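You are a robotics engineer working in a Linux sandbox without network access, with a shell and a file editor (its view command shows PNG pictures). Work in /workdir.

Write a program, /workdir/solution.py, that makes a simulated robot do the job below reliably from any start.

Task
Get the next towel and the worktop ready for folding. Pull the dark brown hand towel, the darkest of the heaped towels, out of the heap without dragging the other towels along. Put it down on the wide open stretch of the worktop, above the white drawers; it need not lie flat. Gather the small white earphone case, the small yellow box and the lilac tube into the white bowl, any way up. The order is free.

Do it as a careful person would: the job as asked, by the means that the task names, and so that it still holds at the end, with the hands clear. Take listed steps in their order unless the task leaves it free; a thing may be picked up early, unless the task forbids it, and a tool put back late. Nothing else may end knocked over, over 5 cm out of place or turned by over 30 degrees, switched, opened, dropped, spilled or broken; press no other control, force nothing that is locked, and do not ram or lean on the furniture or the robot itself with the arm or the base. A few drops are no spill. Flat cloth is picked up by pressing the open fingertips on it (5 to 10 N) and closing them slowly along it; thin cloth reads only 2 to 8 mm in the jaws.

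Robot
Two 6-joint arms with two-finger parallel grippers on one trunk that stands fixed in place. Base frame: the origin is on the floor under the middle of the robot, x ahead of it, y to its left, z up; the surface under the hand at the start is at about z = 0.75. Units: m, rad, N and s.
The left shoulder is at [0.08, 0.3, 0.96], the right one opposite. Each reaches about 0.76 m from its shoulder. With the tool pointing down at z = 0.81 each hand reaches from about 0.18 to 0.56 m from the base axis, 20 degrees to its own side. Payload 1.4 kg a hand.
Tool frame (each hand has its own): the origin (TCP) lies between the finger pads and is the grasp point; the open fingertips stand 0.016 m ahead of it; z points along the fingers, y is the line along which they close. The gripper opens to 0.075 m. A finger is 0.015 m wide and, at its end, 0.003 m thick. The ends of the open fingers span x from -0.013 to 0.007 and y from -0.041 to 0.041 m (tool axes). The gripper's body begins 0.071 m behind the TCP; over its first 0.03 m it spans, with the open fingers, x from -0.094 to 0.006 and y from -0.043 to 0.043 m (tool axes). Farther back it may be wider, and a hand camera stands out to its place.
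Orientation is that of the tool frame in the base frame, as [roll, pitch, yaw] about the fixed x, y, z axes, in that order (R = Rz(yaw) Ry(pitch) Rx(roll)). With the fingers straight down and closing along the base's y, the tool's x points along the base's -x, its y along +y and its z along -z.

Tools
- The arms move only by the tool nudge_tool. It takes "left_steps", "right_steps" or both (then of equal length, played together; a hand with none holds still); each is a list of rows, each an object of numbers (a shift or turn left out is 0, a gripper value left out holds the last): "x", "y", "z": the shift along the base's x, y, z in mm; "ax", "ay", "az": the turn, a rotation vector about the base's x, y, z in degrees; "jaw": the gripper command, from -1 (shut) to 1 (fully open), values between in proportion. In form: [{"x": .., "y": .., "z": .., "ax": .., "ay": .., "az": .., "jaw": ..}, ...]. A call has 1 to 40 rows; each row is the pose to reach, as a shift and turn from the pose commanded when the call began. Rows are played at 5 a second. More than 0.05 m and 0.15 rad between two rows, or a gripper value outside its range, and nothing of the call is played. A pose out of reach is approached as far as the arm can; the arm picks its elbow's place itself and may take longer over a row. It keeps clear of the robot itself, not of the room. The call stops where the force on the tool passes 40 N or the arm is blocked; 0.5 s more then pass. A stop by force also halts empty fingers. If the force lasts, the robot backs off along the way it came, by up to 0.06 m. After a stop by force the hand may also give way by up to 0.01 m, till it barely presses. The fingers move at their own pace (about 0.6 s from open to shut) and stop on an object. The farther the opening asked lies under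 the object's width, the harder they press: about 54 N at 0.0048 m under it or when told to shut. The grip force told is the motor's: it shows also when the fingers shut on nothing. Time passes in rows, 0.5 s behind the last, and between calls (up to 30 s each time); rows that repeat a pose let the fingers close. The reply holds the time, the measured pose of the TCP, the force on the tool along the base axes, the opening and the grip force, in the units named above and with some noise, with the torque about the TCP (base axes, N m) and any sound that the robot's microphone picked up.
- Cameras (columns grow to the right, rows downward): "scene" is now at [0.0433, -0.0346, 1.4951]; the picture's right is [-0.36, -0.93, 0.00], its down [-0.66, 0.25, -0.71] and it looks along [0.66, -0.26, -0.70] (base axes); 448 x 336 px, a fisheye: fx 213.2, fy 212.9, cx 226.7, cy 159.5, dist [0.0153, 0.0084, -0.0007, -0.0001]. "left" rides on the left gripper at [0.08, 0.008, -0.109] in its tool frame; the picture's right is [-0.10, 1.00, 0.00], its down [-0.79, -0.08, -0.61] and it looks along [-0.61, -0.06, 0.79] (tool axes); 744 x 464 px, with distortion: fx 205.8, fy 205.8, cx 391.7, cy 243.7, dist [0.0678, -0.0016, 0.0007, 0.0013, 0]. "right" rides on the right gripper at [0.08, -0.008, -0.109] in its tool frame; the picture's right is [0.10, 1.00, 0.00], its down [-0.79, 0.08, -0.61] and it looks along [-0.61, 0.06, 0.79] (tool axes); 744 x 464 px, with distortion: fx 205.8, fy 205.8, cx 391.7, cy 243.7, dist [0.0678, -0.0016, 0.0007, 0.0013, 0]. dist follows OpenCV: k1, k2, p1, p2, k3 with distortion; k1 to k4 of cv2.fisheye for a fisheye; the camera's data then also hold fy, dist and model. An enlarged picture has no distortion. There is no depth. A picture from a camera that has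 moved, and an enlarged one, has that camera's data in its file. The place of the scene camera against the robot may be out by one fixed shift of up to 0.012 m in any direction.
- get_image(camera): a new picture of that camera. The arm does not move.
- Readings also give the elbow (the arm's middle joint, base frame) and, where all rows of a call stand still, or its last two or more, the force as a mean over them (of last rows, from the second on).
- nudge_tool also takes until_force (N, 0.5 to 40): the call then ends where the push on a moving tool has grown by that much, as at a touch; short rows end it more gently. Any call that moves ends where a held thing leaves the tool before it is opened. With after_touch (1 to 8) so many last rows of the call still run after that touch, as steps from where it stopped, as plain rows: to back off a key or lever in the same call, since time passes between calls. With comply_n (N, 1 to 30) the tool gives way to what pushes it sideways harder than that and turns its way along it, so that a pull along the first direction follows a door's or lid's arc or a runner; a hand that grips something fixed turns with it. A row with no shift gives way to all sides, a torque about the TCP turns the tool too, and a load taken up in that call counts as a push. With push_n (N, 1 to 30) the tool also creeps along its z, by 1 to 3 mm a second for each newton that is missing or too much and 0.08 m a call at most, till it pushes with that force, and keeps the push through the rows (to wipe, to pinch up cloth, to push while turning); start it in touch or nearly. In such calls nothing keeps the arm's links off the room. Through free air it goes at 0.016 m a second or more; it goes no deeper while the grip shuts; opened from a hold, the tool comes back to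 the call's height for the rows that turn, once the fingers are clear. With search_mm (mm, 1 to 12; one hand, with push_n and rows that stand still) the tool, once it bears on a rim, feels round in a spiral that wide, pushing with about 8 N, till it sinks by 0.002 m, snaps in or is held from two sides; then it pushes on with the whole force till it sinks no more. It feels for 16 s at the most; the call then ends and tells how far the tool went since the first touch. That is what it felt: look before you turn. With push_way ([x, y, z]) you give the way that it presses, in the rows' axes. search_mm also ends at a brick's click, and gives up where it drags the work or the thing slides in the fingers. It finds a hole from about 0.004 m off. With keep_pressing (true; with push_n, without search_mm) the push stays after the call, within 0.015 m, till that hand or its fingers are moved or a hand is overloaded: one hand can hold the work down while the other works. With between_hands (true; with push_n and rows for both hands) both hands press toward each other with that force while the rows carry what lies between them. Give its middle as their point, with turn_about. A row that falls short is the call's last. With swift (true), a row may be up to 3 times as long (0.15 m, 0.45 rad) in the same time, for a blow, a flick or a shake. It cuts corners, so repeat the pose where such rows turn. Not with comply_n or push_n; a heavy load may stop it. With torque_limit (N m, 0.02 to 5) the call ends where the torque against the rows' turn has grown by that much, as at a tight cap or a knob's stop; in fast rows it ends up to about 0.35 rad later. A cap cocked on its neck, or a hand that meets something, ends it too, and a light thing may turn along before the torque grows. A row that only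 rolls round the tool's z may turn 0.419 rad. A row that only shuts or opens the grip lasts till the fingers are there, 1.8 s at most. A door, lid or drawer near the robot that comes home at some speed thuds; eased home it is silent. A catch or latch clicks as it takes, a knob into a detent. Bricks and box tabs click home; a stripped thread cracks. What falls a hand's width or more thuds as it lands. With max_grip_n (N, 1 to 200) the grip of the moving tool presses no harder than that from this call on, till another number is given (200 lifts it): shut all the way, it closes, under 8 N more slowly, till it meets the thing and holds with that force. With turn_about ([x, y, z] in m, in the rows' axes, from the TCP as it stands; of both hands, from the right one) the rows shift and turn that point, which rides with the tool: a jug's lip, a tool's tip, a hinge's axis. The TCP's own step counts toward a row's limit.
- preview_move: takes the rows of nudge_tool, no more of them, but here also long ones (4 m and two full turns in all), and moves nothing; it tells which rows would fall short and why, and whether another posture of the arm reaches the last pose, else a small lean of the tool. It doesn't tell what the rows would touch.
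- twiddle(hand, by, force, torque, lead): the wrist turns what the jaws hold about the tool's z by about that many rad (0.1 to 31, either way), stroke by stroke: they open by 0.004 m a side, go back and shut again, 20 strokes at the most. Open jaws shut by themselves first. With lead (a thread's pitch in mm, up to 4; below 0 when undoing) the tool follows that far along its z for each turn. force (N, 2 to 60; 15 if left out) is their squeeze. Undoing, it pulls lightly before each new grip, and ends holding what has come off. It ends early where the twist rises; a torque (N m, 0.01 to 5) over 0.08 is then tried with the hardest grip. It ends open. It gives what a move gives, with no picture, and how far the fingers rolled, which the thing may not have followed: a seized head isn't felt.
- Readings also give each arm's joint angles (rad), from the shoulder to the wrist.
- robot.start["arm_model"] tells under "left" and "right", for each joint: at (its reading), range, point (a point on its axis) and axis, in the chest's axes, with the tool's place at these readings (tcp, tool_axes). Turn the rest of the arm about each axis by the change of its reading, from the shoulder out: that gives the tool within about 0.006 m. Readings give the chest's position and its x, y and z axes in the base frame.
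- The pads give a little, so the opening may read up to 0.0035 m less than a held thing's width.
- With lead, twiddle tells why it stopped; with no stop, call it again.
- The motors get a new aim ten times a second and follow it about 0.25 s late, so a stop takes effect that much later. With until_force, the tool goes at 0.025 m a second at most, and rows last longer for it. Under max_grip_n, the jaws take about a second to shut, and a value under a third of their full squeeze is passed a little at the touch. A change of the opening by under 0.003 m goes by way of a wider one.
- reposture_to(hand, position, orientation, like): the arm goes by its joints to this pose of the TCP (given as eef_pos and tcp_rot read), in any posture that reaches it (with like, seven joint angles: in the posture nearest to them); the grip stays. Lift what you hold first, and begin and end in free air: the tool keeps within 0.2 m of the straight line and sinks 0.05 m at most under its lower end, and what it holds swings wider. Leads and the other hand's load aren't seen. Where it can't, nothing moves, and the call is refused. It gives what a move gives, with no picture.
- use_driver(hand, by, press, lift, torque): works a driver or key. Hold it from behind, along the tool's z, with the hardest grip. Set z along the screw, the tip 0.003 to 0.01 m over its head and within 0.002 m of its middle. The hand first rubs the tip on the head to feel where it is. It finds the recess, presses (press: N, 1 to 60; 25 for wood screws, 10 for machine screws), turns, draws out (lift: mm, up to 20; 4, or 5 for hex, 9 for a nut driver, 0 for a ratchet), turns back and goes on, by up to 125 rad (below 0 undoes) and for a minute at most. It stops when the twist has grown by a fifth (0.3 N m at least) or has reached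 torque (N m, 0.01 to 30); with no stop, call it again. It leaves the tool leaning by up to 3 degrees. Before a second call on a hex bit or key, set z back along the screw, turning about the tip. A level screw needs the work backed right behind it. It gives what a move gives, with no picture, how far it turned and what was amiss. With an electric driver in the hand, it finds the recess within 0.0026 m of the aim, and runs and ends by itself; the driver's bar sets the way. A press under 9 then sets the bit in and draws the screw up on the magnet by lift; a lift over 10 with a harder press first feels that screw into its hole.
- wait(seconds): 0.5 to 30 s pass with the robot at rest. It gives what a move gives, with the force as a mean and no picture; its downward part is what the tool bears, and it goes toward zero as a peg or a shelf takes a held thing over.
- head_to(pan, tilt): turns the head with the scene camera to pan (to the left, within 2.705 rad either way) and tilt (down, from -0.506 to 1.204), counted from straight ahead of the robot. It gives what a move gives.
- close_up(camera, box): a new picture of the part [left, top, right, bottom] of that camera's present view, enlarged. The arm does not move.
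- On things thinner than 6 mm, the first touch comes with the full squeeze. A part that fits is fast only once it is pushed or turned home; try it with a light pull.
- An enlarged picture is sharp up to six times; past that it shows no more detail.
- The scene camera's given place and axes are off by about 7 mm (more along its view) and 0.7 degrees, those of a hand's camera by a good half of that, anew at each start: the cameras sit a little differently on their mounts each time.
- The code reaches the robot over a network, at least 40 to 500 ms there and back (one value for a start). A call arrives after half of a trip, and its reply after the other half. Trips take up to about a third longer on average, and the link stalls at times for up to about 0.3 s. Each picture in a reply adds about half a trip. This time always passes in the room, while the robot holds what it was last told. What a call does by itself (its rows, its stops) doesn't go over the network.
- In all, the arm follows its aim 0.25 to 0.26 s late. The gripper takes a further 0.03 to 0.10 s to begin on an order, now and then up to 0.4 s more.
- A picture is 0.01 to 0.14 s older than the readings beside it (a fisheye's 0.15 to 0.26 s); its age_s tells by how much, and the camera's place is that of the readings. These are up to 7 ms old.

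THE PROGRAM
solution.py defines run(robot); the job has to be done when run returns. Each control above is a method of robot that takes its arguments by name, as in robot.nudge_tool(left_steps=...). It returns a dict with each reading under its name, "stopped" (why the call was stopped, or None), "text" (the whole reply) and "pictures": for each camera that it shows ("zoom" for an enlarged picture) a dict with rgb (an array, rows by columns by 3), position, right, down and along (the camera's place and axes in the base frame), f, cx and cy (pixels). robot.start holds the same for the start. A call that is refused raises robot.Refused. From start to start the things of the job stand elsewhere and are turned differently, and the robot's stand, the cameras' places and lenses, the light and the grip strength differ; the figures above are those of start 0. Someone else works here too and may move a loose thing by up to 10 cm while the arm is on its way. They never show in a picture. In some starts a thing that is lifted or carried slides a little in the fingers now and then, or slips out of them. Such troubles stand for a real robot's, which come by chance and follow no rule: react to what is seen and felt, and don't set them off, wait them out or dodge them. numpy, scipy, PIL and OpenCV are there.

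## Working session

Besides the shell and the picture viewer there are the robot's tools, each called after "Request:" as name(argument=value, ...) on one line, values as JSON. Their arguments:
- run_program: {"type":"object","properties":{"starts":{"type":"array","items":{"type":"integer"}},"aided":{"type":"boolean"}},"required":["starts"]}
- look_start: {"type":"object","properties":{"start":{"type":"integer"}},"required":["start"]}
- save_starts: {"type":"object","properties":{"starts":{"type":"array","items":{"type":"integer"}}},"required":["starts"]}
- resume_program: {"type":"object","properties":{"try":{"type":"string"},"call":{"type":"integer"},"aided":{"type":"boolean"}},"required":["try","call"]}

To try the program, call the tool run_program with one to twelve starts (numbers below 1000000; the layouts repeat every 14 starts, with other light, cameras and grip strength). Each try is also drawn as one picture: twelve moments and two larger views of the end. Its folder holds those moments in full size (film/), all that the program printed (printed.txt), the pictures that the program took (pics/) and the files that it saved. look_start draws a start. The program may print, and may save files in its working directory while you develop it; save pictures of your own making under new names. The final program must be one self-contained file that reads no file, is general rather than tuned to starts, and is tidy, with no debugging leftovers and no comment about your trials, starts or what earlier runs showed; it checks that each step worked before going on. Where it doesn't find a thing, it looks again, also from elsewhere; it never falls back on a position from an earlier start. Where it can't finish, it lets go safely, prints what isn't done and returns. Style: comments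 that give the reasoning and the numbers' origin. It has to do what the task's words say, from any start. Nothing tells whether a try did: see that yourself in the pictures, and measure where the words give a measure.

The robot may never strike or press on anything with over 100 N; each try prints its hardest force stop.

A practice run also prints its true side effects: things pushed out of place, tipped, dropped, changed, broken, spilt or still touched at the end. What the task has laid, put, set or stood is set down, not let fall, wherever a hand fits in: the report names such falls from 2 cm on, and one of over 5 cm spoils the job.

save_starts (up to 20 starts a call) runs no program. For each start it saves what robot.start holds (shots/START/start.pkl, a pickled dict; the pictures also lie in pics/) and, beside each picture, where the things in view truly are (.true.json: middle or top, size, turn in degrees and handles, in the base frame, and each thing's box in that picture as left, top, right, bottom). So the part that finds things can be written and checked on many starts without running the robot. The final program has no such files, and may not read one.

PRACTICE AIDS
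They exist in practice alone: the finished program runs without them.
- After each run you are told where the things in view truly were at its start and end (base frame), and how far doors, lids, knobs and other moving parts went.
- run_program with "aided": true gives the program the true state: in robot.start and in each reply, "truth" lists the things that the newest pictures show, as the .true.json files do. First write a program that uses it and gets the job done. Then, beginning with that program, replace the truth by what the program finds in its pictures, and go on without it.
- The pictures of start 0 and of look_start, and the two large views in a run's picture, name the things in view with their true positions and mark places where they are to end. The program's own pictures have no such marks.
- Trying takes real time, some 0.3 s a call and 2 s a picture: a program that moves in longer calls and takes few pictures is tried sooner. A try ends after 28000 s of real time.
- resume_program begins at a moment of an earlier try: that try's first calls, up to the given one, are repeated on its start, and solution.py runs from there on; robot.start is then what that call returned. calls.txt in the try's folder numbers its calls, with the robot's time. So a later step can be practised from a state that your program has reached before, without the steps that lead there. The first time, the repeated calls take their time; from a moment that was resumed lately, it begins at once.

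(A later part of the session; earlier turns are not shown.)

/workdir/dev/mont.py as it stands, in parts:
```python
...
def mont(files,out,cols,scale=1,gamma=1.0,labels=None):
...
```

View /workdir/runs/034_start5013/film.png

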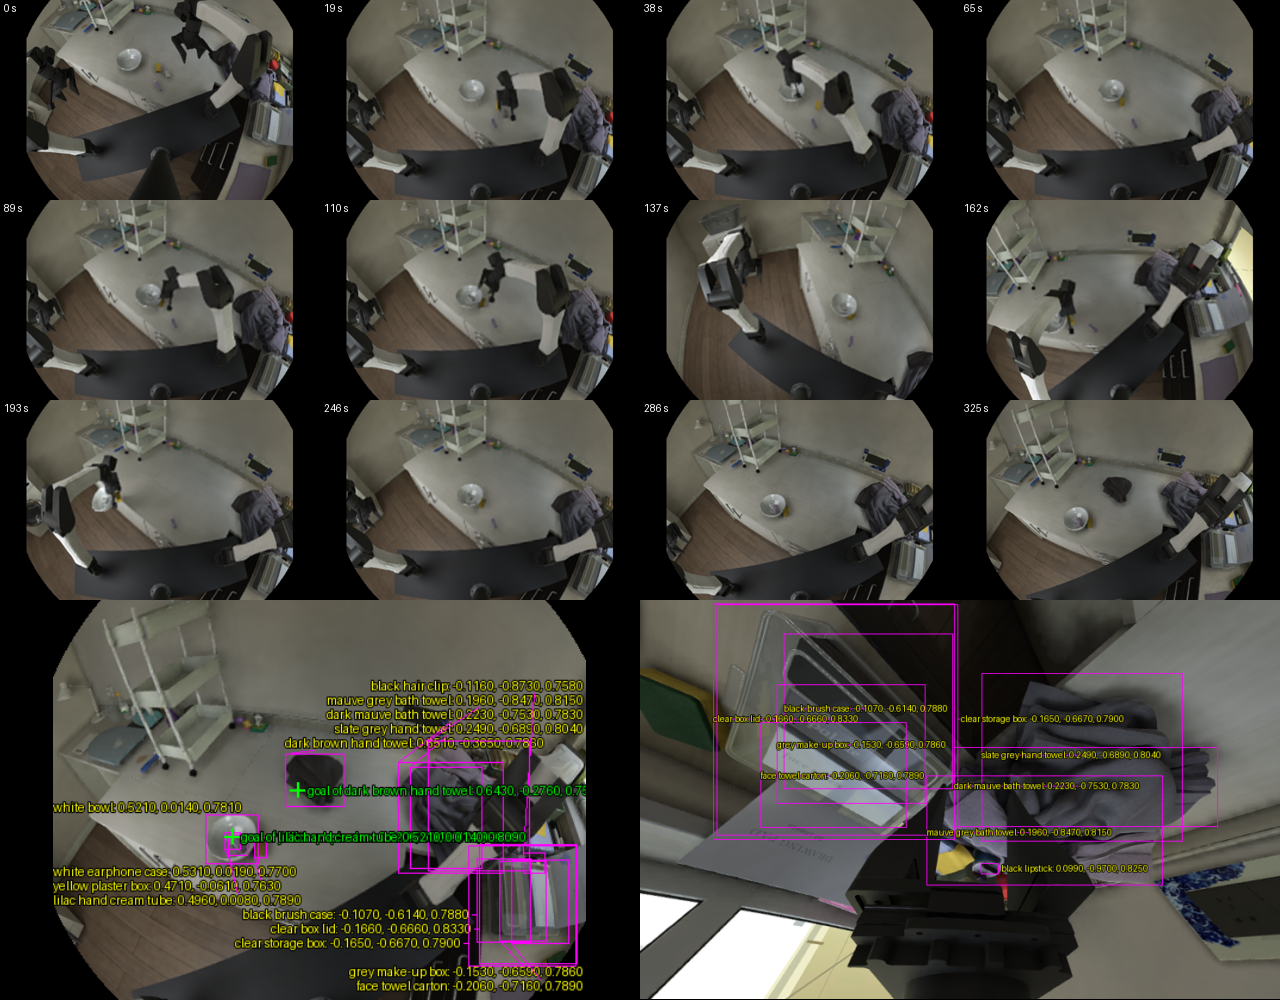

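```bash
cd /workdir; cat dev/mont.py; python3 - <<'E'
import sys; sys.path.insert(0,'dev')
from mont import mont
p='runs/034_start5013/pics/'
f=['007_zoom','034_right','038_right','042_right','048_right','051_right','056_right','059_right','071_zoom','079_right','082_right','085_right']
mont([p+x+'.png' for x in f],'/tmp/m1.png',3,0.7,0.8,f)
f=['098_zoom','106_right','109_right','112_right','125_zoom','135_left','138_left','142_left','149_left','151_zoom','154_left','157_zoom']
mont([p+x+'.png' for x in f],'/tmp/m2.png',3,0.7,0.8,f)
E
```

```text
import cv2,sys,numpy as np
def mont(files,out,cols,scale=1,gamma=1.0,labels=None):
    ims=[]
    for i,f in enumerate(files):
        im=cv2.imread(f) if isinstance(f,str) else f
        im=(255*(im/255.)**gamma).astype(np.uint8)
        im=cv2.resize(im,None,fx=scale,fy=scale,interpolation=cv2.INTER_CUBIC if scale>1 else cv2.INTER_AREA)
        cv2.putText(im,str(labels[i] if labels else i),(4,16),0,0.55,(0,255,255),1)
        ims.append(im)
    H=max(i.shape[0] for i in ims);W=max(i.shape[1] for i in ims)
    ims=[np.pad(i,((0,H-i.shape[0]),(0,W-i.shape[1]),(0,0))) for i in ims]
    while len(ims)%cols: ims.append(np.zeros_like(ims[0]))
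    cv2.imwrite(out,np.vstack([np.hstack(ims[i:i+cols]) for i in range(0,len(ims),cols)]))
```

View /tmp/m1.png

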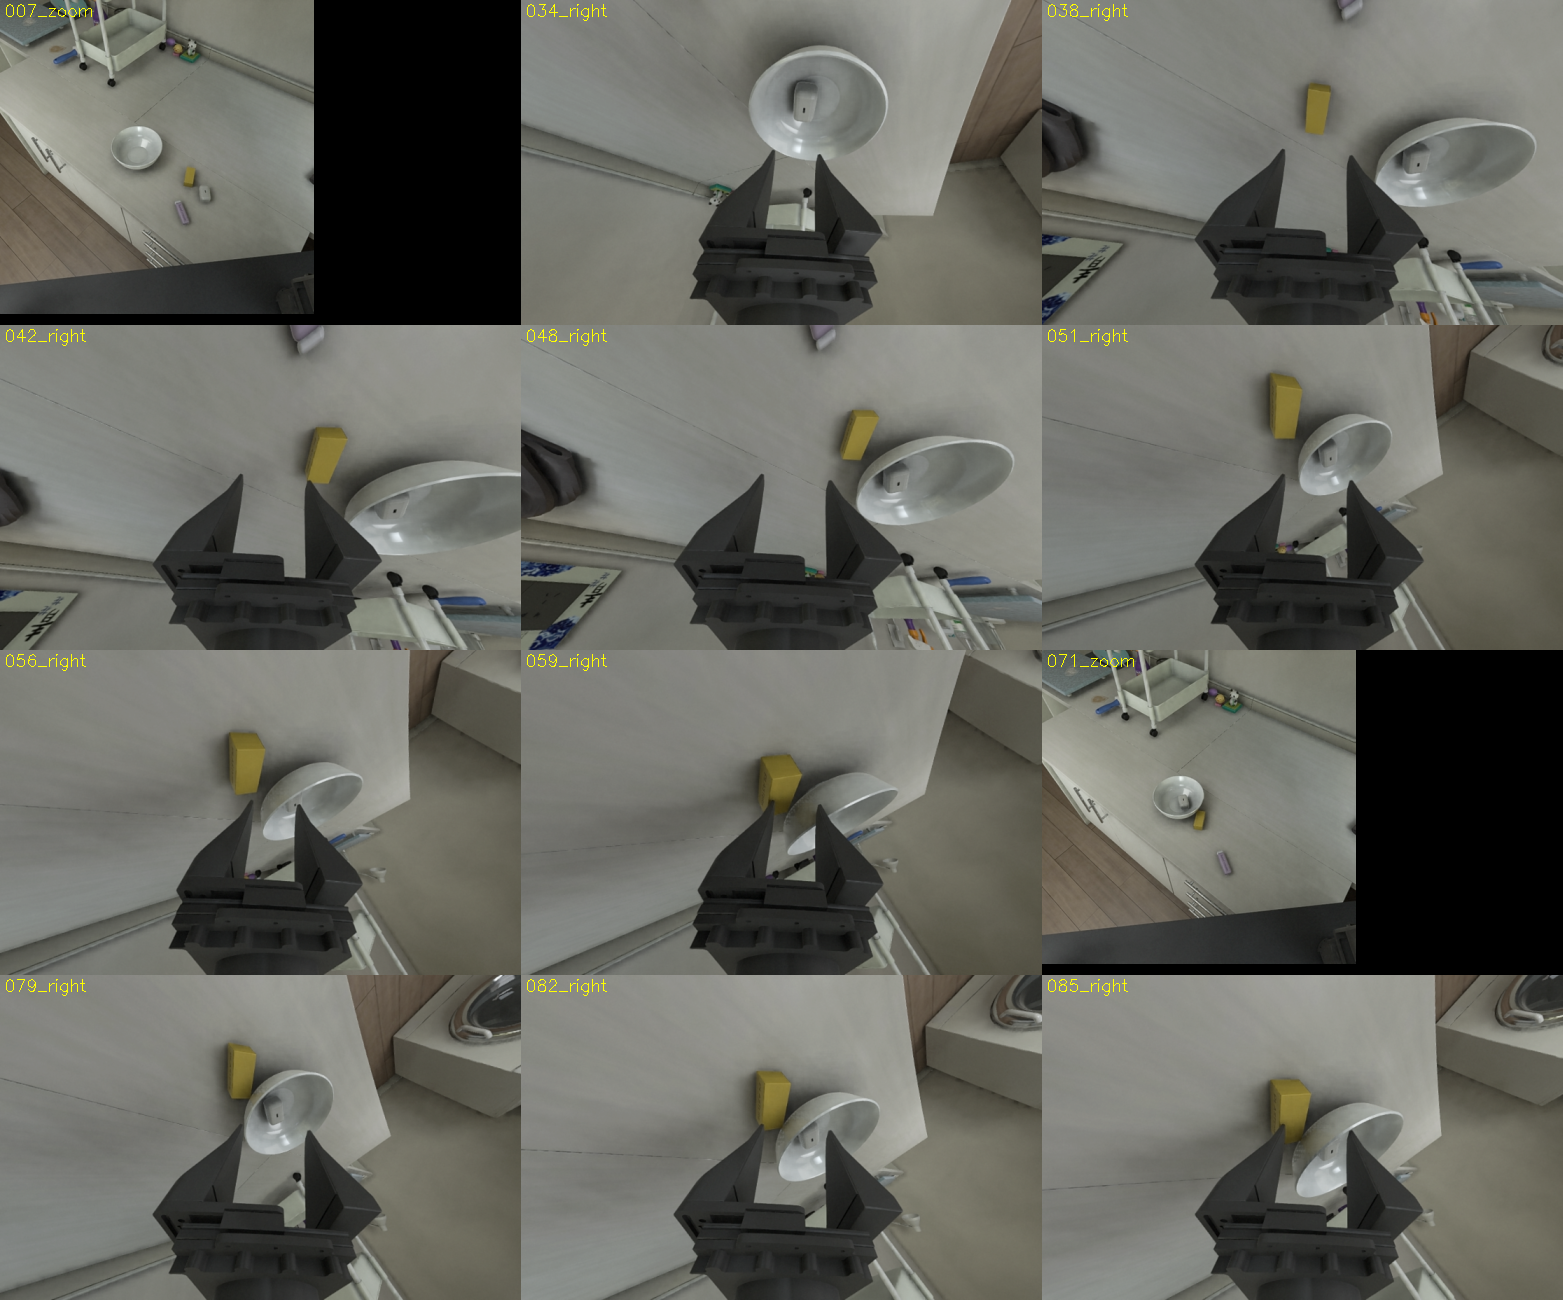

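View /tmp/m2.png

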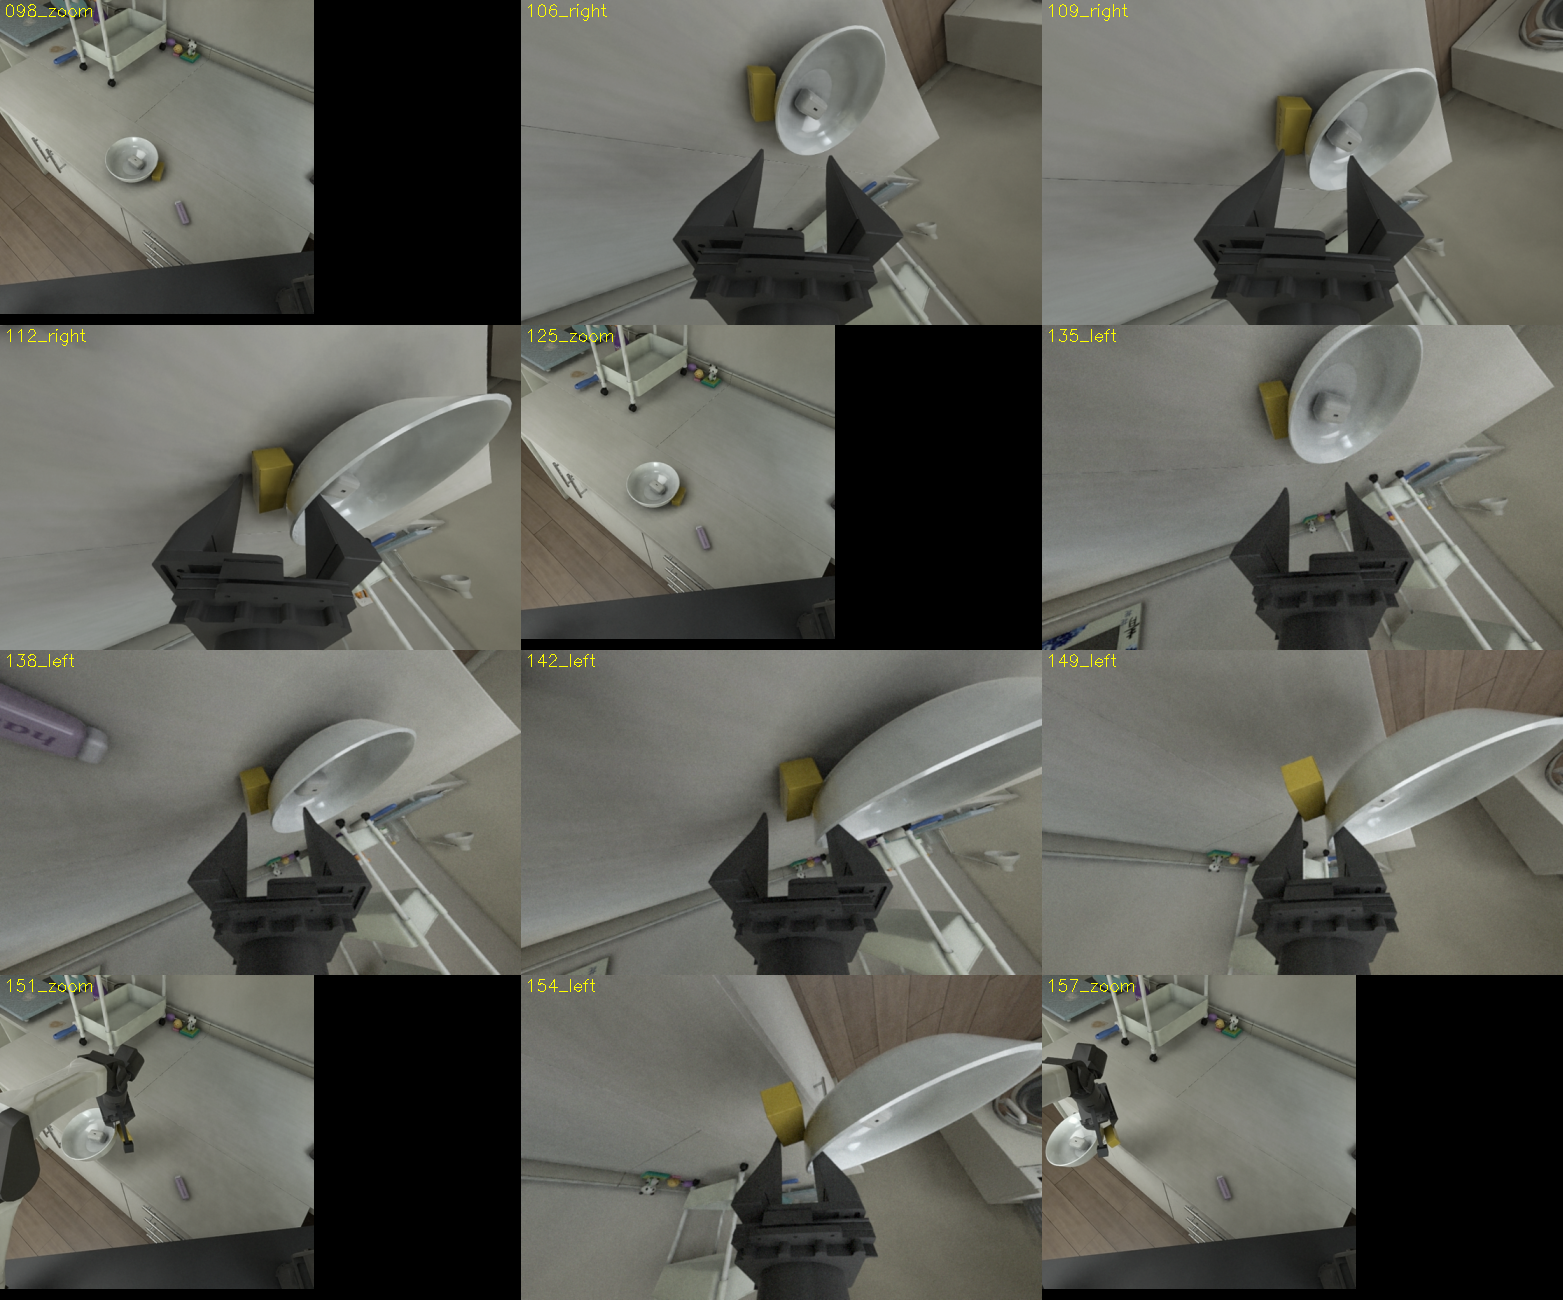

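```bash
cd /workdir; cat src/20_see.py
```

```text
# ------------------------------------------------------------------ pictures

def project(pic, points):
    """Pixel (column, row) of base-frame points; NaN where the lens cannot see them."""
    rays = np.asarray(points, float) - pic["position"]
    x, y, z = (rays @ np.asarray(pic[axis]) for axis in ("right", "down", "along"))
    if pic.get("model") == "fisheye":
        off_axis = np.hypot(x, y) + 1e-12
        angle = np.arctan2(off_axis, z)
        bent = angle * (1 + sum(k * angle ** (2 * i + 2) for i, k in enumerate(pic["dist"])))
        u, v = x * bent / off_axis, y * bent / off_axis
    else:
        # Past 68 degrees off the axis the distortion polynomial no longer holds.
        z = np.where(np.hypot(x, y) < 2.5 * z, z, np.nan)
        u, v = x / z, y / z
        if "dist" in pic:
            k1, k2, p1, p2, k3 = pic["dist"]
            r2 = u * u + v * v
            gain = 1 + r2 * (k1 + r2 * (k2 + r2 * k3))
            u, v = (u * gain + 2 * p1 * u * v + p2 * (r2 + 2 * u * u),
                    v * gain + 2 * p2 * u * v + p1 * (r2 + 2 * v * v))
    return np.stack([pic["cx"] + pic["f"] * u, pic["cy"] + pic.get("fy", pic["f"]) * v], -1)


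class Plan:
    """A picture laid onto a level plane: a square map, rows along x, columns along y.

    light, red and blue are logarithms relative to the worktop's own colour (red
    and blue against green), which takes out exposure and colour cast.
    """

    def __init__(self, pic, centre, half, z, cell):
        self.eye, self.z, self.cell = np.asarray(pic["position"]), z, cell
        steps = np.arange(-round(half / cell), round(half / cell) + 1) * cell
        self.xy = np.stack(np.meshgrid(steps, steps, indexing="ij"), -1) + centre
        pixels = np.nan_to_num(project(pic, at(self.xy, z)) - 0.5, nan=-9).astype(np.float32)
        rows, columns = pic["rgb"].shape[:2]
        self.seen = np.all((pixels >= 1) & (pixels <= (columns - 2, rows - 2)), -1)
        calm = cv2.GaussianBlur(pic["rgb"].astype(np.float32), (0, 0), 0.6)
        logs = np.log(2 + cv2.remap(calm, pixels[..., 0], pixels[..., 1], cv2.INTER_LINEAR))
        self.light = logs.mean(-1)
        self.red, self.blue = logs[..., 0] - logs[..., 1], logs[..., 2] - logs[..., 1]
        # The worktop is the commonest of the bright surfaces in any map made here.
        if self.seen.any():
            bright = self.seen & (self.light > np.percentile(self.light[self.seen], 90) - 0.5)
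            for layer in (self.light, self.red, self.blue):
                layer -= np.median(layer[bright])

    def sample(self, layer, xy):
        """A layer's values at base-frame places."""
        cells = np.moveaxis((xy - self.xy[0, 0]) / self.cell, -1, 0)
        return ndimage.map_coordinates(np.asarray(layer, np.float32), cells, order=1)

    def cast(self, points):
        """Where points in space show in this map."""
        rays = points - self.eye
        return self.eye[:2] + rays[..., :2] * (self.z - self.eye[2]) / rays[..., 2:]

    def smooth(self, layer, metres):
        return cv2.GaussianBlur(layer.astype(np.float32), (0, 0), metres / self.cell)

    def disc(self, metres):
        size = 2 * max(1, round(metres / self.cell)) + 1
        return cv2.getStructuringElement(cv2.MORPH_ELLIPSE, (size, size))

    def grow(self, mask, metres):
        return cv2.dilate(mask.astype(np.uint8), self.disc(metres)) > 0

    def without_specks(self, mask, metres):
        return self.grow(~self.grow(~mask, metres), metres)

    def distance_to(self, mask):
        return cv2.distanceTransform((~mask).astype(np.uint8), cv2.DIST_L2, 5) * self.cell

    def dark(self):
        """Fingers, towels and gaps: under half as bright as the worktop."""
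        return self.smooth(self.light, 0.0015) < -0.75

    def yellow(self):
        """0 to 1.  The box has blue -0.95 and red 0.16; the wooden floor blue -0.2."""
        return np.clip((-self.smooth(self.blue, 0.001) - 0.3) / 0.3, 0, 1) * (self.light > -1.3)

    def lilac(self):
        """0 to 1.  The tube has red 0.10, blue 0.20 and light -0.2; the towels are darker."""
        tint = self.smooth(self.red + self.blue, 0.0015)
        bluish = self.smooth(self.blue, 0.0015) > 0.03
        return np.clip((tint - 0.08) / 0.14, 0, 1) * bluish * (self.light > -0.9)

    def rise(self, layer, blur):
        """By how much a layer rises for each millimetre along x and along y."""
        return np.stack(np.gradient(self.smooth(layer, blur), self.cell * 1000))

    def edges(self, layer, faint, ignore=False):
        """A layer's rise, levelled to about 1 where it beats `faint`.

        Levelling makes a faint edge all round count for more than a strong bit of one.
        """
        rise = self.rise(layer, 0.0012)
        rise /= np.sqrt((rise ** 2).sum(0) + faint ** 2)
        return rise * ~self.grow(~self.seen | ignore, 0.002)

    def facing(self, edges, slack):
        """For each of 16 headings: how strongly an edge within `slack` rises that way."""
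        strength = np.hypot(*edges) + 1e-6
        layers = []
        for x, y in direction(np.arange(16) * np.pi / 8):
            # The fourth power of the cosine leaves half at 33 degrees off the heading.
            agree = np.clip((edges[0] * x + edges[1] * y) / strength, 0, 1)
            layer = (strength * agree ** 4).astype(np.float32)
            layers.append(cv2.dilate(layer, self.disc(slack)) if slack else layer)
        return np.array(layers)

    def peaks(self, score, allowed, count):
        """The places of the best few local maxima of a score."""
        score = np.where(allowed & self.seen, score, -1).astype(np.float32)
        tops = np.argwhere((score == cv2.dilate(score, self.disc(0.02))) & (score > 0))
        return [self.xy[cell] for cell in sorted(map(tuple, tops), key=lambda c: -score[c])[:count]]


def match_outline(plan, layers, corners, count, strict=True):
    """For each cell, 0 to 1: how well edges that rise inward follow a convex outline there.

    A thing in full view has edges on every side: if strict, the weakest third counts for half.
    """
    ring = cv2.convexHull(corners.astype(np.float32), clockwise=False)[:, 0].astype(float)
    ring = np.vstack([ring, ring[:1]])
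    way = np.r_[0, np.cumsum(length(np.diff(ring, axis=0)))]
    marks = np.linspace(0, way[-1], count, endpoint=False)
    points = np.stack([np.interp(marks, way, ring[:, i]) for i in (0, 1)], -1)
    inward = turned(np.roll(points, -1, 0) - np.roll(points, 1, 0), np.pi / 2)
    faces = np.round(heading(inward) / (np.pi / 8)).astype(int) % 16
    moved = [cv2.warpAffine(layers[face], np.array([[1, 0, -y], [0, 1, -x]]), layers.shape[1:])
             for face, (x, y) in zip(faces, points / plan.cell)]
    each = count // 6
    sixths = np.array([sum(moved[i:i + each]) / each for i in range(0, count, each)])
    weakest = (sixths + np.roll(sixths, 1, 0)).min(0) / 2
    return (sixths.mean(0) + weakest) / 2 if strict else sixths.mean(0)


# ------------------------------------------------------------------ the small things

def outline_of(kind, extra=0.0):
    """The rounded rectangle that a thing shows from above, its length along x."""
    inner = (np.array([kind.length, kind.width]) - kind.margin + extra) / 2 - kind.corner
    return np.array([np.sign(direction(quarter + np.pi / 4)) * inner
                     + kind.corner * direction(quarter + part)
                     for quarter in np.arange(4) * np.pi / 2 for part in (0, np.pi / 4, np.pi / 2)])


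def thing_edges(plan, kind):
    """Box and tube have their colour; the white case only the contact shadow round it."""
    if kind is not CASE:
        return plan.edges(plan.yellow() if kind is BOX else plan.lilac(), 0.06)
    coloured = plan.grow(plan.yellow() + plan.lilac() > 0.5, 0.002)
    # Grain and soft shadows rise by under 0.02 a mm, the case's edge by 0.03 to 0.15.
    return plan.edges(np.maximum(plan.light, -0.9), 0.025, coloured)


def socket_bonus(plan):
    """0 to 0.3 for small dark marks, like the 8 x 3 mm socket on top of the case.

    Under the hand's shadow a part of the case's outline fades, but the socket never does.
    """
    light = plan.smooth(plan.light, 0.0008)
    closed = cv2.morphologyEx(light, cv2.MORPH_CLOSE, plan.disc(0.004))
    return 0.3 * np.clip(plan.smooth(closed - light, 0.001) / 0.25, 0, 1) * (closed > -0.5)


def clutter(plan, seen):
    """The fine detail in a ring 22 to 45 mm round the case, leaving out the fingers and things.

    It is under 0.011 on the worktop, and about 0.025 at the drawers' handles and edges.
    """
    detail = np.abs(plan.smooth(plan.light, 0.0008) - plan.smooth(plan.light, 0.003))
    known = plan.without_specks(plan.dark(), 0.003) | (plan.yellow() + plan.lilac() > 0.5)
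    away = length(np.maximum(np.abs(turned(plan.xy - seen.xy, -seen.yaw)) - (0.02, 0.01), 0))
    ring = (away > 0.022) & (away < 0.045) & ~plan.grow(known | ~plan.seen, 0.008)
    return detail[ring].mean() if ring.any() else 0.03


def fit_thing(pic, kind, near, floor):
    """Fit the thing's solid outline, as this camera would see it, within 15 mm of a guess."""
    plan = Plan(pic, near, 0.07, floor + kind.height / 2, 0.001)
    edges = thing_edges(plan, kind)
    loose = plan.facing(edges, 0.002)
    sharp = (loose + plan.facing(edges, 0)) / 2
    # Rounded things show less of their height than a sharp box does.
    heights = (floor + kind.corner / 2, floor + kind.height - kind.corner / 2)
    bonus = np.where(length(plan.xy - near) < 0.015, 0.0, -2.0)
    if kind is CASE:
        top = plan.cast(at(near, floor + kind.height)) - near
        bonus += plan.sample(socket_bonus(plan), plan.xy + top)

    def fit(yaw, layers):
        solid = np.vstack([at(turned(outline_of(kind), yaw) + near, z) for z in heights])
        score = match_outline(plan, layers, plan.cast(solid) - near, 36) + bonus
        best = np.unravel_index(score.argmax(), score.shape)
        return Seen(plan.xy[best], yaw, score[best])

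    rough = best_of(fit(yaw, sharp) for yaw in np.radians(np.arange(0, 180, 12)))
    fine = best_of(fit(rough.yaw + turn, sharp) for turn in np.radians((-6, -3, 0, 3, 6)))
    doubt = 25 * max(0, clutter(plan, fine) - 0.01) if kind is CASE and floor == TABLE else 0
    return fine._replace(score=fit(fine.yaw, loose).score - doubt)


def find_thing(pic, kind, centre, radius, bowl=None, inside=False):
    """The best match for a small thing within a circle, or None.

    Given a bowl, only what shows beside its opening counts, or else only what shows inside.
    """
    floor = TABLE + FLOOR_HEIGHT * inside
    plan = Plan(pic, centre, radius + 0.04, floor + kind.height / 2, 0.002)
    layers = plan.facing(thing_edges(plan, kind), 0.004)
    score = np.max([match_outline(plan, layers, turned(outline_of(kind, 0.003), yaw), 24)
                    for yaw in np.radians(np.arange(0, 180, 18))], axis=0)
    if kind is CASE:
        score += cv2.dilate(socket_bonus(plan), plan.disc(0.012))
    where = length(plan.xy - centre) <= radius
    if bowl:
        middle, rim = plan.cast(at([bowl.xy, bowl.xy + (RIM_RADIUS, 0)], TABLE + RIM_HEIGHT))
        where &= (length(plan.xy - middle) < length(rim - middle)) == inside
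    guesses = plan.peaks(score, where, 8 if kind is CASE and radius > 0.15 else 3)
    fits = [fit_thing(pic, kind, guess, floor) for guess in guesses]
    # A thing in full view scores 0.8 to 1.2, one half hidden 0.6, and the case in the shadow
    # right under the hand 0.5.  Marks on the worktop stay under 0.55, shadows in the bowl
    # under 0.66, and a wide search also meets handles and such, which reach 0.7.
    least = 0.75 if radius > 0.15 else 0.58
    if kind is CASE and radius < 0.1:
        least = 0.68 if inside else 0.46
    return best_of(fit for fit in fits if fit.score > least)


def free_end(pic, hand, opening):
    """Where the held tube's end on the camera's side is, in tool axes.

    The tube is as wide as the jaws' opening, so its width in the picture tells its distance.
    """
    axes = {axis: pic[axis] @ hand.axes for axis in ("right", "down", "along")}
    in_tool_axes = dict(pic, position=(pic["position"] - hand.xyz) @ hand.axes, **axes)
    plan = Plan(in_tool_axes, np.array([0.02, 0.0]), 0.06, 0.008, 0.001)    # at the fingertips
    widths = (plan.lilac() * (np.abs(plan.xy[..., 1]) < 0.025)).sum(1) * plan.cell
    rows = np.flatnonzero(widths > opening / 2)[-15:]
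    if not rows.size:
        return np.zeros(3)
    end = np.array([plan.xy[rows[-1], 0, 0], 0, plan.z])
    return plan.eye + (end - plan.eye) * opening / np.median(widths[rows])


def find_bowl(pic, centre, radius, pivot=None):
    """The bowl within a circle, or None: a sharp edge on a ring of the rim's size.

    A hand camera is tilted against its reading, about the TCP (the pivot), and sags
    unread on a stretched arm.  Both change the rim's outline and are fitted with it, so
    that the result tells where the bowl is for this hand.
    """
    plan = Plan(pic, centre, radius + 0.15, TABLE + RIM_HEIGHT, 0.002)
    # Only sharp edges count, whichever way they rise: the shading inside is soft.
    fine, coarse = (plan.rise(np.maximum(plan.light, -0.6), blur) for blur in (0.0012, 0.004))
    sharp = np.maximum(np.hypot(*fine) - np.hypot(*coarse), 0)
    edges = fine / (np.hypot(*fine) + 1e-6) * sharp / np.hypot(sharp, 0.005)
    edges *= ~plan.grow(~plan.seen | plan.dark() | (plan.yellow() > 0.5), 0.004)
    # Edges that rise inward, to the white rim, count for more than those that fall.
    stages = [plan.facing(edges, slack) for slack in (0.008, 0.006, 0.004, 0.002, 0)]
    stages = [np.maximum(layers, 0.7 * np.roll(layers, 8, 0)) for layers in stages]
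    outward = direction(np.arange(64) * np.pi / 32)
    faces = (np.arange(64) + 34) // 4 % 16
    # How far off a guess may be: x, y, height, radius, and the tilt about x and y.
    doubt = np.array([0.015, 0.015, 0.003, 0.002, 0.01, 0.01] if pivot is None else
                     [0.015, 0.015, 0.008, 0.001, 0.08, 0.08])

    def support(draws, layers):
        points = at(draws[:, None, :2] + draws[:, None, 3:4] * outward, draws[:, None, 2])
        about = draws[:, None, :3] if pivot is None else pivot
        points = about + (points - about) @ rot("XY", draws[:, 4:].T).transpose(0, 2, 1)
        cells = np.round((plan.cast(points) - plan.xy[0, 0]) / plan.cell).astype(int)
        rows, columns = np.moveaxis(np.clip(cells, 0, len(plan.xy) - 1), -1, 0)
        return layers[faces, rows, columns].mean(1)

    def refine(guess):
        """Cross-entropy search: draw fits at random, keep the best, narrow down."""
        chance = np.random.default_rng(0)
        first = mean = np.r_[guess, plan.z + 0.005 * (pivot is not None), RIM_RADIUS, 0, 0]
        spread = np.diag(doubt ** 2)
        for layers in stages:
            for _ in range(3):
                draws = chance.multivariate_normal(mean, spread + np.diag(doubt / 40) ** 2, 2000)
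                strain = (((draws - first) / doubt)[:, 2:] ** 2).sum(1)
                kept = draws[np.argsort(0.01 * strain - support(draws, layers))[:60]]
                mean, spread = kept.mean(0), 1.5 * np.cov(kept.T)
        return Bowl(mean[:2], mean[2] - RIM_HEIGHT, mean[4:], support(mean[None], stages[3])[0])

    rough = match_outline(plan, stages[0], RIM_RADIUS * outward, 36, strict=False)
    guesses = plan.peaks(rough, length(plan.xy - centre) <= radius, 3)
    fits = [refine(guess) for guess in guesses + [centre]]
    if pivot is not None:
        # A ring far from where the bowl was last seen must fit the better by more.
        fits = [fit._replace(score=fit.score - 1.5 * max(0, length(fit.xy - centre) - 0.04))
                for fit in fits]
    # The rim scores 0.62 to 0.95; the worktop's marks and ill-fitting rings under 0.5.
    return best_of(fit for fit in fits if fit.score > 0.55)


def levelled(pic, bowl, pivot):
    """A hand camera's picture with its place and axes put right by the fit of the bowl."""
    tilt = rot("XY", bowl.tilt)
    axes = {axis: pic[axis] @ tilt for axis in ("right", "down", "along")}
    position = pivot + (pic["position"] - pivot) @ tilt + (TABLE - bowl.foot) * UP
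    return dict(pic, position=position, **axes)


# ------------------------------------------------------------------ the towel

def towel_masks(plan):
    """Where the map is dark, where the brown towel shows, and where the other towels do.

    Brown has red 0.06 and blue 0.02.  The slate and mauve towels have blue 0.12, the
    robot's dark parts no red or no blue, and the floor in the gaps blue -0.15.  The
    light's own tint varies by 0.04 over the room, so the worktop close by is the measure.
    """
    dark = plan.dark() & plan.seen
    bare = plan.seen & (plan.light > -0.3) & (np.hypot(plan.red, plan.blue) < 0.08)

    def mean_over(layer, mask, metres):
        return plan.smooth(layer * mask, metres) / (plan.smooth(mask, metres) + 1e-3)

    red, blue = (mean_over(layer, dark, 0.007) - mean_over(layer, bare, 0.04)
                 for layer in (plan.red, plan.blue))
    brown = dark & (red > 0.02) & (blue > -0.045) & (blue < 0.07)
    others = plan.without_specks(dark & (blue > 0.08), 0.008)
    return dark, plan.without_specks(brown, 0.006), others


def find_hem(pic, centre, radius, chosen=None):
    """Where to pinch the brown towel, and the heading of its edge there, or None.

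    The best place is on a straight edge that lies on bare worktop, so that the fingers
    gather all its folds and no other towel, and 55 mm from a free corner, so that
    lifting it peels the towel out from under the others instead of hauling them.
    An edge that runs like the one already `chosen` counts for more, lest the hand dither.
    """
    plan = Plan(pic, centre, radius + 0.1, TABLE + 0.012, 0.002)
    dark, brown, others = towel_masks(plan)
    room = plan.distance_to(others)
    bare = plan.seen & (plan.light > -0.6)
    patch = np.array(list(product(np.linspace(-0.03, 0.03, 7), np.linspace(0.006, 0.06, 7))))
    found = []
    solid = plan.without_specks(~plan.without_specks(~dark, 0.004), 0.004).astype(np.uint8)
    for ring in cv2.findContours(solid, cv2.RETR_EXTERNAL, cv2.CHAIN_APPROX_NONE)[0]:
        ring = plan.xy[ring[:, 0, 1], ring[:, 0, 0]]             # dark lies to the left
        way = np.r_[0, np.cumsum(length(np.diff(ring, axis=0)))]
        if way[-1] < 0.25:
            continue
        edge = np.stack([np.interp(np.arange(0, way[-1], 0.005), way, xs) for xs in ring.T], -1)

        def ahead(values, metres):
            return np.roll(values, -round(metres / 0.005), 0)

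        bend = heading(ahead(edge, 0.025) - edge) - heading(edge - ahead(edge, -0.025))
        bend = (bend + np.pi) % (2 * np.pi) - np.pi              # positive round a corner
        yaw = heading(ahead(edge, 0.03) - ahead(edge, -0.03))
        along, inward = direction(yaw), direction(yaw + np.pi / 2)
        covered = edge[:, None] + patch[:, :1] * along[:, None] + patch[:, 1:] * inward[:, None]
        brownness = plan.sample(brown, covered).mean(1)
        pinch = edge + 0.025 * inward
        corner = np.clip(bend, 0, 1.6) * plan.sample(plan.seen, edge - 0.01 * inward)
        score = (2 * brownness + np.minimum(plan.sample(room, pinch) / 0.055, 1)
                 - ndimage.maximum_filter1d(np.abs(bend), 7, mode="wrap")
                 + 0.5 * np.maximum(ahead(corner, 0.055), ahead(corner, -0.055)))
        if chosen:
            score += np.cos(yaw - chosen.yaw)
        usable = ((brownness > 0.5) & (plan.sample(room, pinch + 0.035 * inward) > 0.005)
                  & (plan.sample(bare, edge - 0.015 * inward) > 0.5)
                  & (length(pinch - centre) <= radius))
        found += [Seen(pinch[i], yaw[i], score[i]) for i in np.flatnonzero(usable)]
    return best_of(found)


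def open_worktop(pic, centre, radius):
    """A coarse map, and for each cell how far the plain worktop reaches all round it."""
    plan = Plan(pic, centre, radius, TABLE, 0.005)
    light = plan.smooth(plan.light, 0.004)
    # The worktop's seams dip by under 0.05; the upstand at the wall and any thing by more.
    relief = np.abs(light - plan.smooth(light, 0.015)) > 0.06
    tinted = np.hypot(plan.smooth(plan.red, 0.008), plan.smooth(plan.blue, 0.008)) > 0.12
    return plan, plan.distance_to(~plan.seen | (light < -0.6) | relief | tinted)
```

```bash
cd /workdir; cat src/90_debug.py; cat build.sh; cat dev/geo.py | head -40; cat dev/inhand.py | head -30; cat dev/lg.sh
```

```text
# ================================================================== development logging
import time as _time
_LOG = open("log.txt", "w")
_T0 = _time.time()
np.set_printoptions(precision=3, suppress=True, linewidth=200)
_STATE = {"truth": {}, "t": 0}
def _log(*a):
    print(f"[{_STATE['t']:6.1f} r{_time.time()-_T0:5.0f}]", *a, file=_LOG, flush=True)
def _fmt(v):
    if isinstance(v, Kind): return v.name.split()[-1]
    if isinstance(v, Arm): return v.side
    if isinstance(v, Pose):
        z = v.axes[:, 2]; return f"P({v.xyz} lean {np.degrees(np.arccos(np.clip(-z[2],-1,1))):.0f} hd {np.degrees(np.arctan2(-v.axes[0,1], v.axes[1,1])):.0f})"
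    if isinstance(v, dict): return "pic" if "rgb" in v else "dict"
    if isinstance(v, tuple): return "(" + ", ".join(map(_fmt, v)) + ")"
    if isinstance(v, list): return "[" + ", ".join(map(_fmt, v)) + "]"
    if isinstance(v, (float, np.floating)): return f"{v:.3f}"
    if isinstance(v, np.ndarray): return str(v) if v.size < 5 else "arr"
    if isinstance(v, Job): return ""
    return str(v)
def _wrap(owner, name):
    f = owner[name] if isinstance(owner, dict) else getattr(owner, name)
    def g(*a, **k):
        r = f(*a, **k); _log(name, *[_fmt(x) for x in a], "->", _fmt(r)); return r
    if isinstance(owner, dict): owner[name] = g
    else: setattr(owner, name, g)
for _n in ("free_end", "find_thing", "find_bowl", "find_hem", "plan_grasp", "plan_release"): _wrap(globals(), _n)
for _n in ("choose_spot", "towel_lies_at", "straddle", "search"): _wrap(Job, _n)
class _Spy:
    def __init__(s, r): s._r = r; s.start = r.start; s.Refused = r.Refused; s.n = 0
    def __getattr__(s, name):
        def f(**k):
            try: rep = getattr(s._r, name)(**k); s.n += 1
            except BaseException as e:
                _log("EXCEPTION", name, type(e), isinstance(e, s.Refused), e); raise
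            _STATE["t"] = rep.get("time_s", _STATE["t"])
            if name == "nudge_tool":
                h = "left" if "left_steps" in k else "right"
                _log(f"#{s.n}", h, len(k[h + "_steps"]), "rows at", np.array(rep[h + "_eef_pos"]), "w", rep[h + "_width"], "g", rep[h + "_finger_force"], "F", rep[h + "_ft_force"], rep["stopped"] or "", rep.get("sound") or "")
            elif name == "preview_move":
                if "short" in rep["text"]: _log(f"#{s.n}", "PREVIEW", rep["text"])
            else:
                _log(f"#{s.n}", name, k)
            for t in rep.get("truth", []):
                if any(w in t["name"] for w in ("earphone", "yellow pl", "lilac hand", "white bowl", "towel")) and "centre" in t:
                    old = _STATE["truth"].get(t["name"])
                    if old is None or np.linalg.norm(np.array(old) - t["centre"]) > 0.003:
                        _log("      TRUTH", t["name"], t["centre"], "yaw", t.get("yaw"), "tilt", t.get("tilt")); _STATE["truth"][t["name"]] = t["centre"]
            return rep
        return f
_run = run
def run(robot):
    if NO_TOWEL:
        Job.move_towel = lambda self: (self.find_towel(), self.choose_spot("right"))
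    if NO_THINGS:
        Job.gather = Job.survey
    _run(_Spy(robot))

PLACE = 0
_run2 = _run
def _place(robot):
    """Test set-up: put the case near the chest."""
    rng = np.random.default_rng(int(robot.start["pictures"]["scene"]["rgb"].sum()) + PLACE)
    x, y, yaw = rng.uniform(*PLACE_X), rng.uniform(-0.29, -0.19), rng.choice([-1, 1]) * rng.uniform(0.45, 0.9)
    _log("PLACE", x, y, np.degrees(yaw))
    job = Job(robot); job.survey(); arm = job.arms["right"]
    others = [s.xy for k, s in job.lying.items() if k is not CASE]
    ys = [v for v in np.arange(-0.31, -0.19, 0.01) if min(length(o - (px, v)) for o in others for px in (0.25, 0.3, 0.35, 0.4)) > 0.075]
    y = min(ys, key=lambda v: abs(v - y)) if ys else -0.33
    g = job.straddle(arm, CASE)
    arm.set_jaws(0, 0, 0, max_grip_n=20)
    arm.line(raised(arm.aim, 0.1))
    turn = half_turn(yaw - g.yaw) + (g.yaw + np.pi) % (2 * np.pi) - np.pi
    turn = half_turn(turn) - g.yaw
    goal = Pose(at((0.255, y), g.pose.xyz[2] + 0.002), rot("Z", (turn,)) @ g.pose.axes)
    arm.swing(raised(goal, 0.1)); arm.trim(); arm.line(*landing(goal), step=0.015)
    arm.set_jaws(0.06); arm.line(raised(goal, 0.09)); arm.set_jaws(0.02)
    push = Pose(at((0.305, y), 0.772), aimed(0, -0.62))
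    arm.swing(raised(push, 0.06)); arm.trim()
    seen = find_thing(arm.look(), CASE, np.array([0.255, y]), 0.04)
    if seen: push = Pose(at((seen.xy[0] + 0.05, seen.xy[1]), 0.772), push.axes)
    arm.line(raised(push, 0.06), push, Pose(at((x + 0.03, push.xyz[1]), 0.772), push.axes), step=0.008)
    arm.line(raised(arm.aim, 0.11, np.array([0.7, 0, 1])))
    job.park()
    robot.start = robot.wait(seconds=0.5); robot.get_image(camera="scene")
    _log("PLACED ======================================", _STATE["truth"].get("white earphone case"))
    print("placed", _STATE["truth"].get("white earphone case"))
def _run(robot):
    if PLACE:
        try: _place(robot)
        except Trouble as t: print("harness:", t); robot.start = robot.wait(seconds=1); return
    _run2(robot)

_check_level = Job.check_level
def _level(arm, grasp, pic):
    if grasp.shape is TUBE:
        _log("DROOP %.3f" % -(grasp.pose.axes @ free_end(pic, arm.pose(), arm.opening()))[2], "opening", arm.opening())
    _check_level(arm, grasp, pic)
Job.check_level = staticmethod(_level)

HANG = 0
_run3 = _run
def _run(robot):
    """Test: resumed with the tube hanging in the right hand at the top of the lift."""
    if not HANG: return _run3(robot)
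    job = Job(robot); arm = job.arms["right"]
    job.arms["left"].parked = True
    pose = Pose(np.array([0.501, -0.097, 0.770]), arm.pose().axes)
    grasp = Grasp(pose, UP, 0, TUBE, 0.055, 0)
    job.stowed = {CASE: Block(CASE, np.array([0.0, -0.017]), 0.17, 0.035), BOX: Block(BOX, np.array([-0.011, 0.021]), 0.16, 0.037)}
    try: job.check_level(arm, grasp, arm.look())
    except Trouble as t:
        print("caught:", t); job.put_back(arm, grasp)
    job.gather(); job.park(); print(list(job.stowed))
#!/bin/bash
# usage: build.sh final | debug [NO_TOWEL=1] [NO_THINGS=1]
cd /workdir
cat src/10_head.py src/20_see.py src/30_arm.py src/40_plan.py src/50_job.py > solution.py
if [ "$1" != final ]; then cat src/90_debug.py >> solution.py; echo "NO_TOWEL=NO_THINGS=0" >> solution.py; for a in "${@:2}"; do echo "$a" >> solution.py; done; fi
python3 -m py_compile solution.py && wc -l solution.py
import numpy as np, cv2, json, pickle
def project(pic,P):
    P=np.asarray(P,float); d=P-np.asarray(pic['position'])
    x,y,z=d@np.asarray(pic['right']),d@np.asarray(pic['down']),d@np.asarray(pic['along'])
    m=pic.get('model'); fy=pic.get('fy',pic['f'])
    if m=='fisheye':
        r=np.hypot(x,y)+1e-12; t=np.arctan2(r,z); k=pic['dist']
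        s=t*(1+k[0]*t**2+k[1]*t**4+k[2]*t**6+k[3]*t**8)/r; u,v=x*s,y*s
    else:
        z=np.where(z>1e-3,z,np.nan); u,v=x/z,y/z
        if m=='radial':
            k1,k2,p1,p2,k3=pic['dist']; r2=u*u+v*v; r2=np.where(r2<6,r2,np.nan); g=1+k1*r2+k2*r2**2+k3*r2**3
            u,v=u*g+2*p1*u*v+p2*(r2+2*u*u),v*g+p1*(r2+2*v*v)+2*p2*u*v
    return np.stack([pic['cx']+pic['f']*u,pic['cy']+fy*v],-1)
def ortho(pic,x0,x1,y0,y1,z=0.75,res=0.001):
    X,Y=np.meshgrid(np.arange(x1,x0,-res),np.arange(y1,y0,-res),indexing='ij')
    uv=np.nan_to_num(project(pic,np.stack([X,Y,X*0+z],-1)),nan=-99).astype(np.float32)
    return cv2.remap(pic['rgb'],uv[...,0],uv[...,1],cv2.INTER_LINEAR)
def load(f):
    p=json.load(open(f[:-4]+'.json')); p['rgb']=cv2.imread(f)[...,::-1].copy(); return p
def grid(im,x0,x1,y0,y1,res,step=0.1):
    im=im.copy()
    for x in np.arange(np.ceil(x0/step)*step,x1,step):
        r=int((x1-x)/res); cv2.line(im,(0,r),(im.shape[1],r),(0,120,120),1); cv2.putText(im,'%.2f'%x,(2,r-2),0,.4,(255,255,0))
    for y in np.arange(np.ceil(y0/step)*step,y1,step):
        c=int((y1-y)/res); cv2.line(im,(c,0),(c,im.shape[0]),(0,120,120),1); cv2.putText(im,'%.2f'%y,(c+2,12),0,.4,(255,255,0))
    return im
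"""Collect the hand pictures that show a held thing over the bowl."""
import sys; sys.path.insert(0,'dev'); sys.path.insert(0,'.')
import numpy as np, glob, json, cv2, pickle
from geo import load
CAM={'left':np.array([0.08,0.008,-0.109]),'right':np.array([0.08,-0.008,-0.109])}
AX={'left':np.array([[-0.10,1,0],[-0.79,-0.08,-0.61],[-0.61,-0.06,0.79]]),'right':np.array([[0.10,1,0],[-0.79,0.08,-0.61],[-0.61,0.06,0.79]])}
def tool(pic,side):
    B=np.array([pic['right'],pic['down'],pic['along']])
    U,_,Vt=np.linalg.svd(B.T@AX[side]); R=U@Vt
    return np.array(pic['position'])-R@CAM[side],R
if __name__=='__main__':
    out=[]
    for d in sorted(glob.glob('runs/0[12]*_start*')):
        fs=sorted(f for f in glob.glob(d+'/pics/*.json') if f.endswith(('left.json','right.json')))
        last=None
        for f in fs:
            side=f[:-5].split('_')[-1]
            p,R=tool(json.load(open(f)),side)
            if p[2]<0.785: last=(f,side,p,R); n=0; continue
            if last and last[1]==side and 0.86<p[2]<0.92 and n==0:
                out.append((last[0][:-5]+'.png',f[:-5]+'.png',side,last[2],last[3],p,R)); n+=1
            last=None
    pickle.dump(out,open('dev/inhand.pkl','wb')); print(len(out))
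#!/bin/bash
# compact log view: lg.sh RUNDIR FROM_PATTERN NLINES
awk -v p="$2" 'f||index($0,p){f=1;print}' runs/$1/log.txt | sed -E 's/\(\[ ?-?[0-9. -]+\], 0\.7[0-9]+, \[[^]]*\], 0\.[0-9]+\) (\[|->)/BOWL \1/g; s/\[\((box|case|tube)[^P]*\)\] (None|arr)/BLK/; s/ r +[0-9]+\]/]/' | grep -v "towel\|head_to\|close_up\|get_image" | head -${3:-60} | cut -c1-210
```

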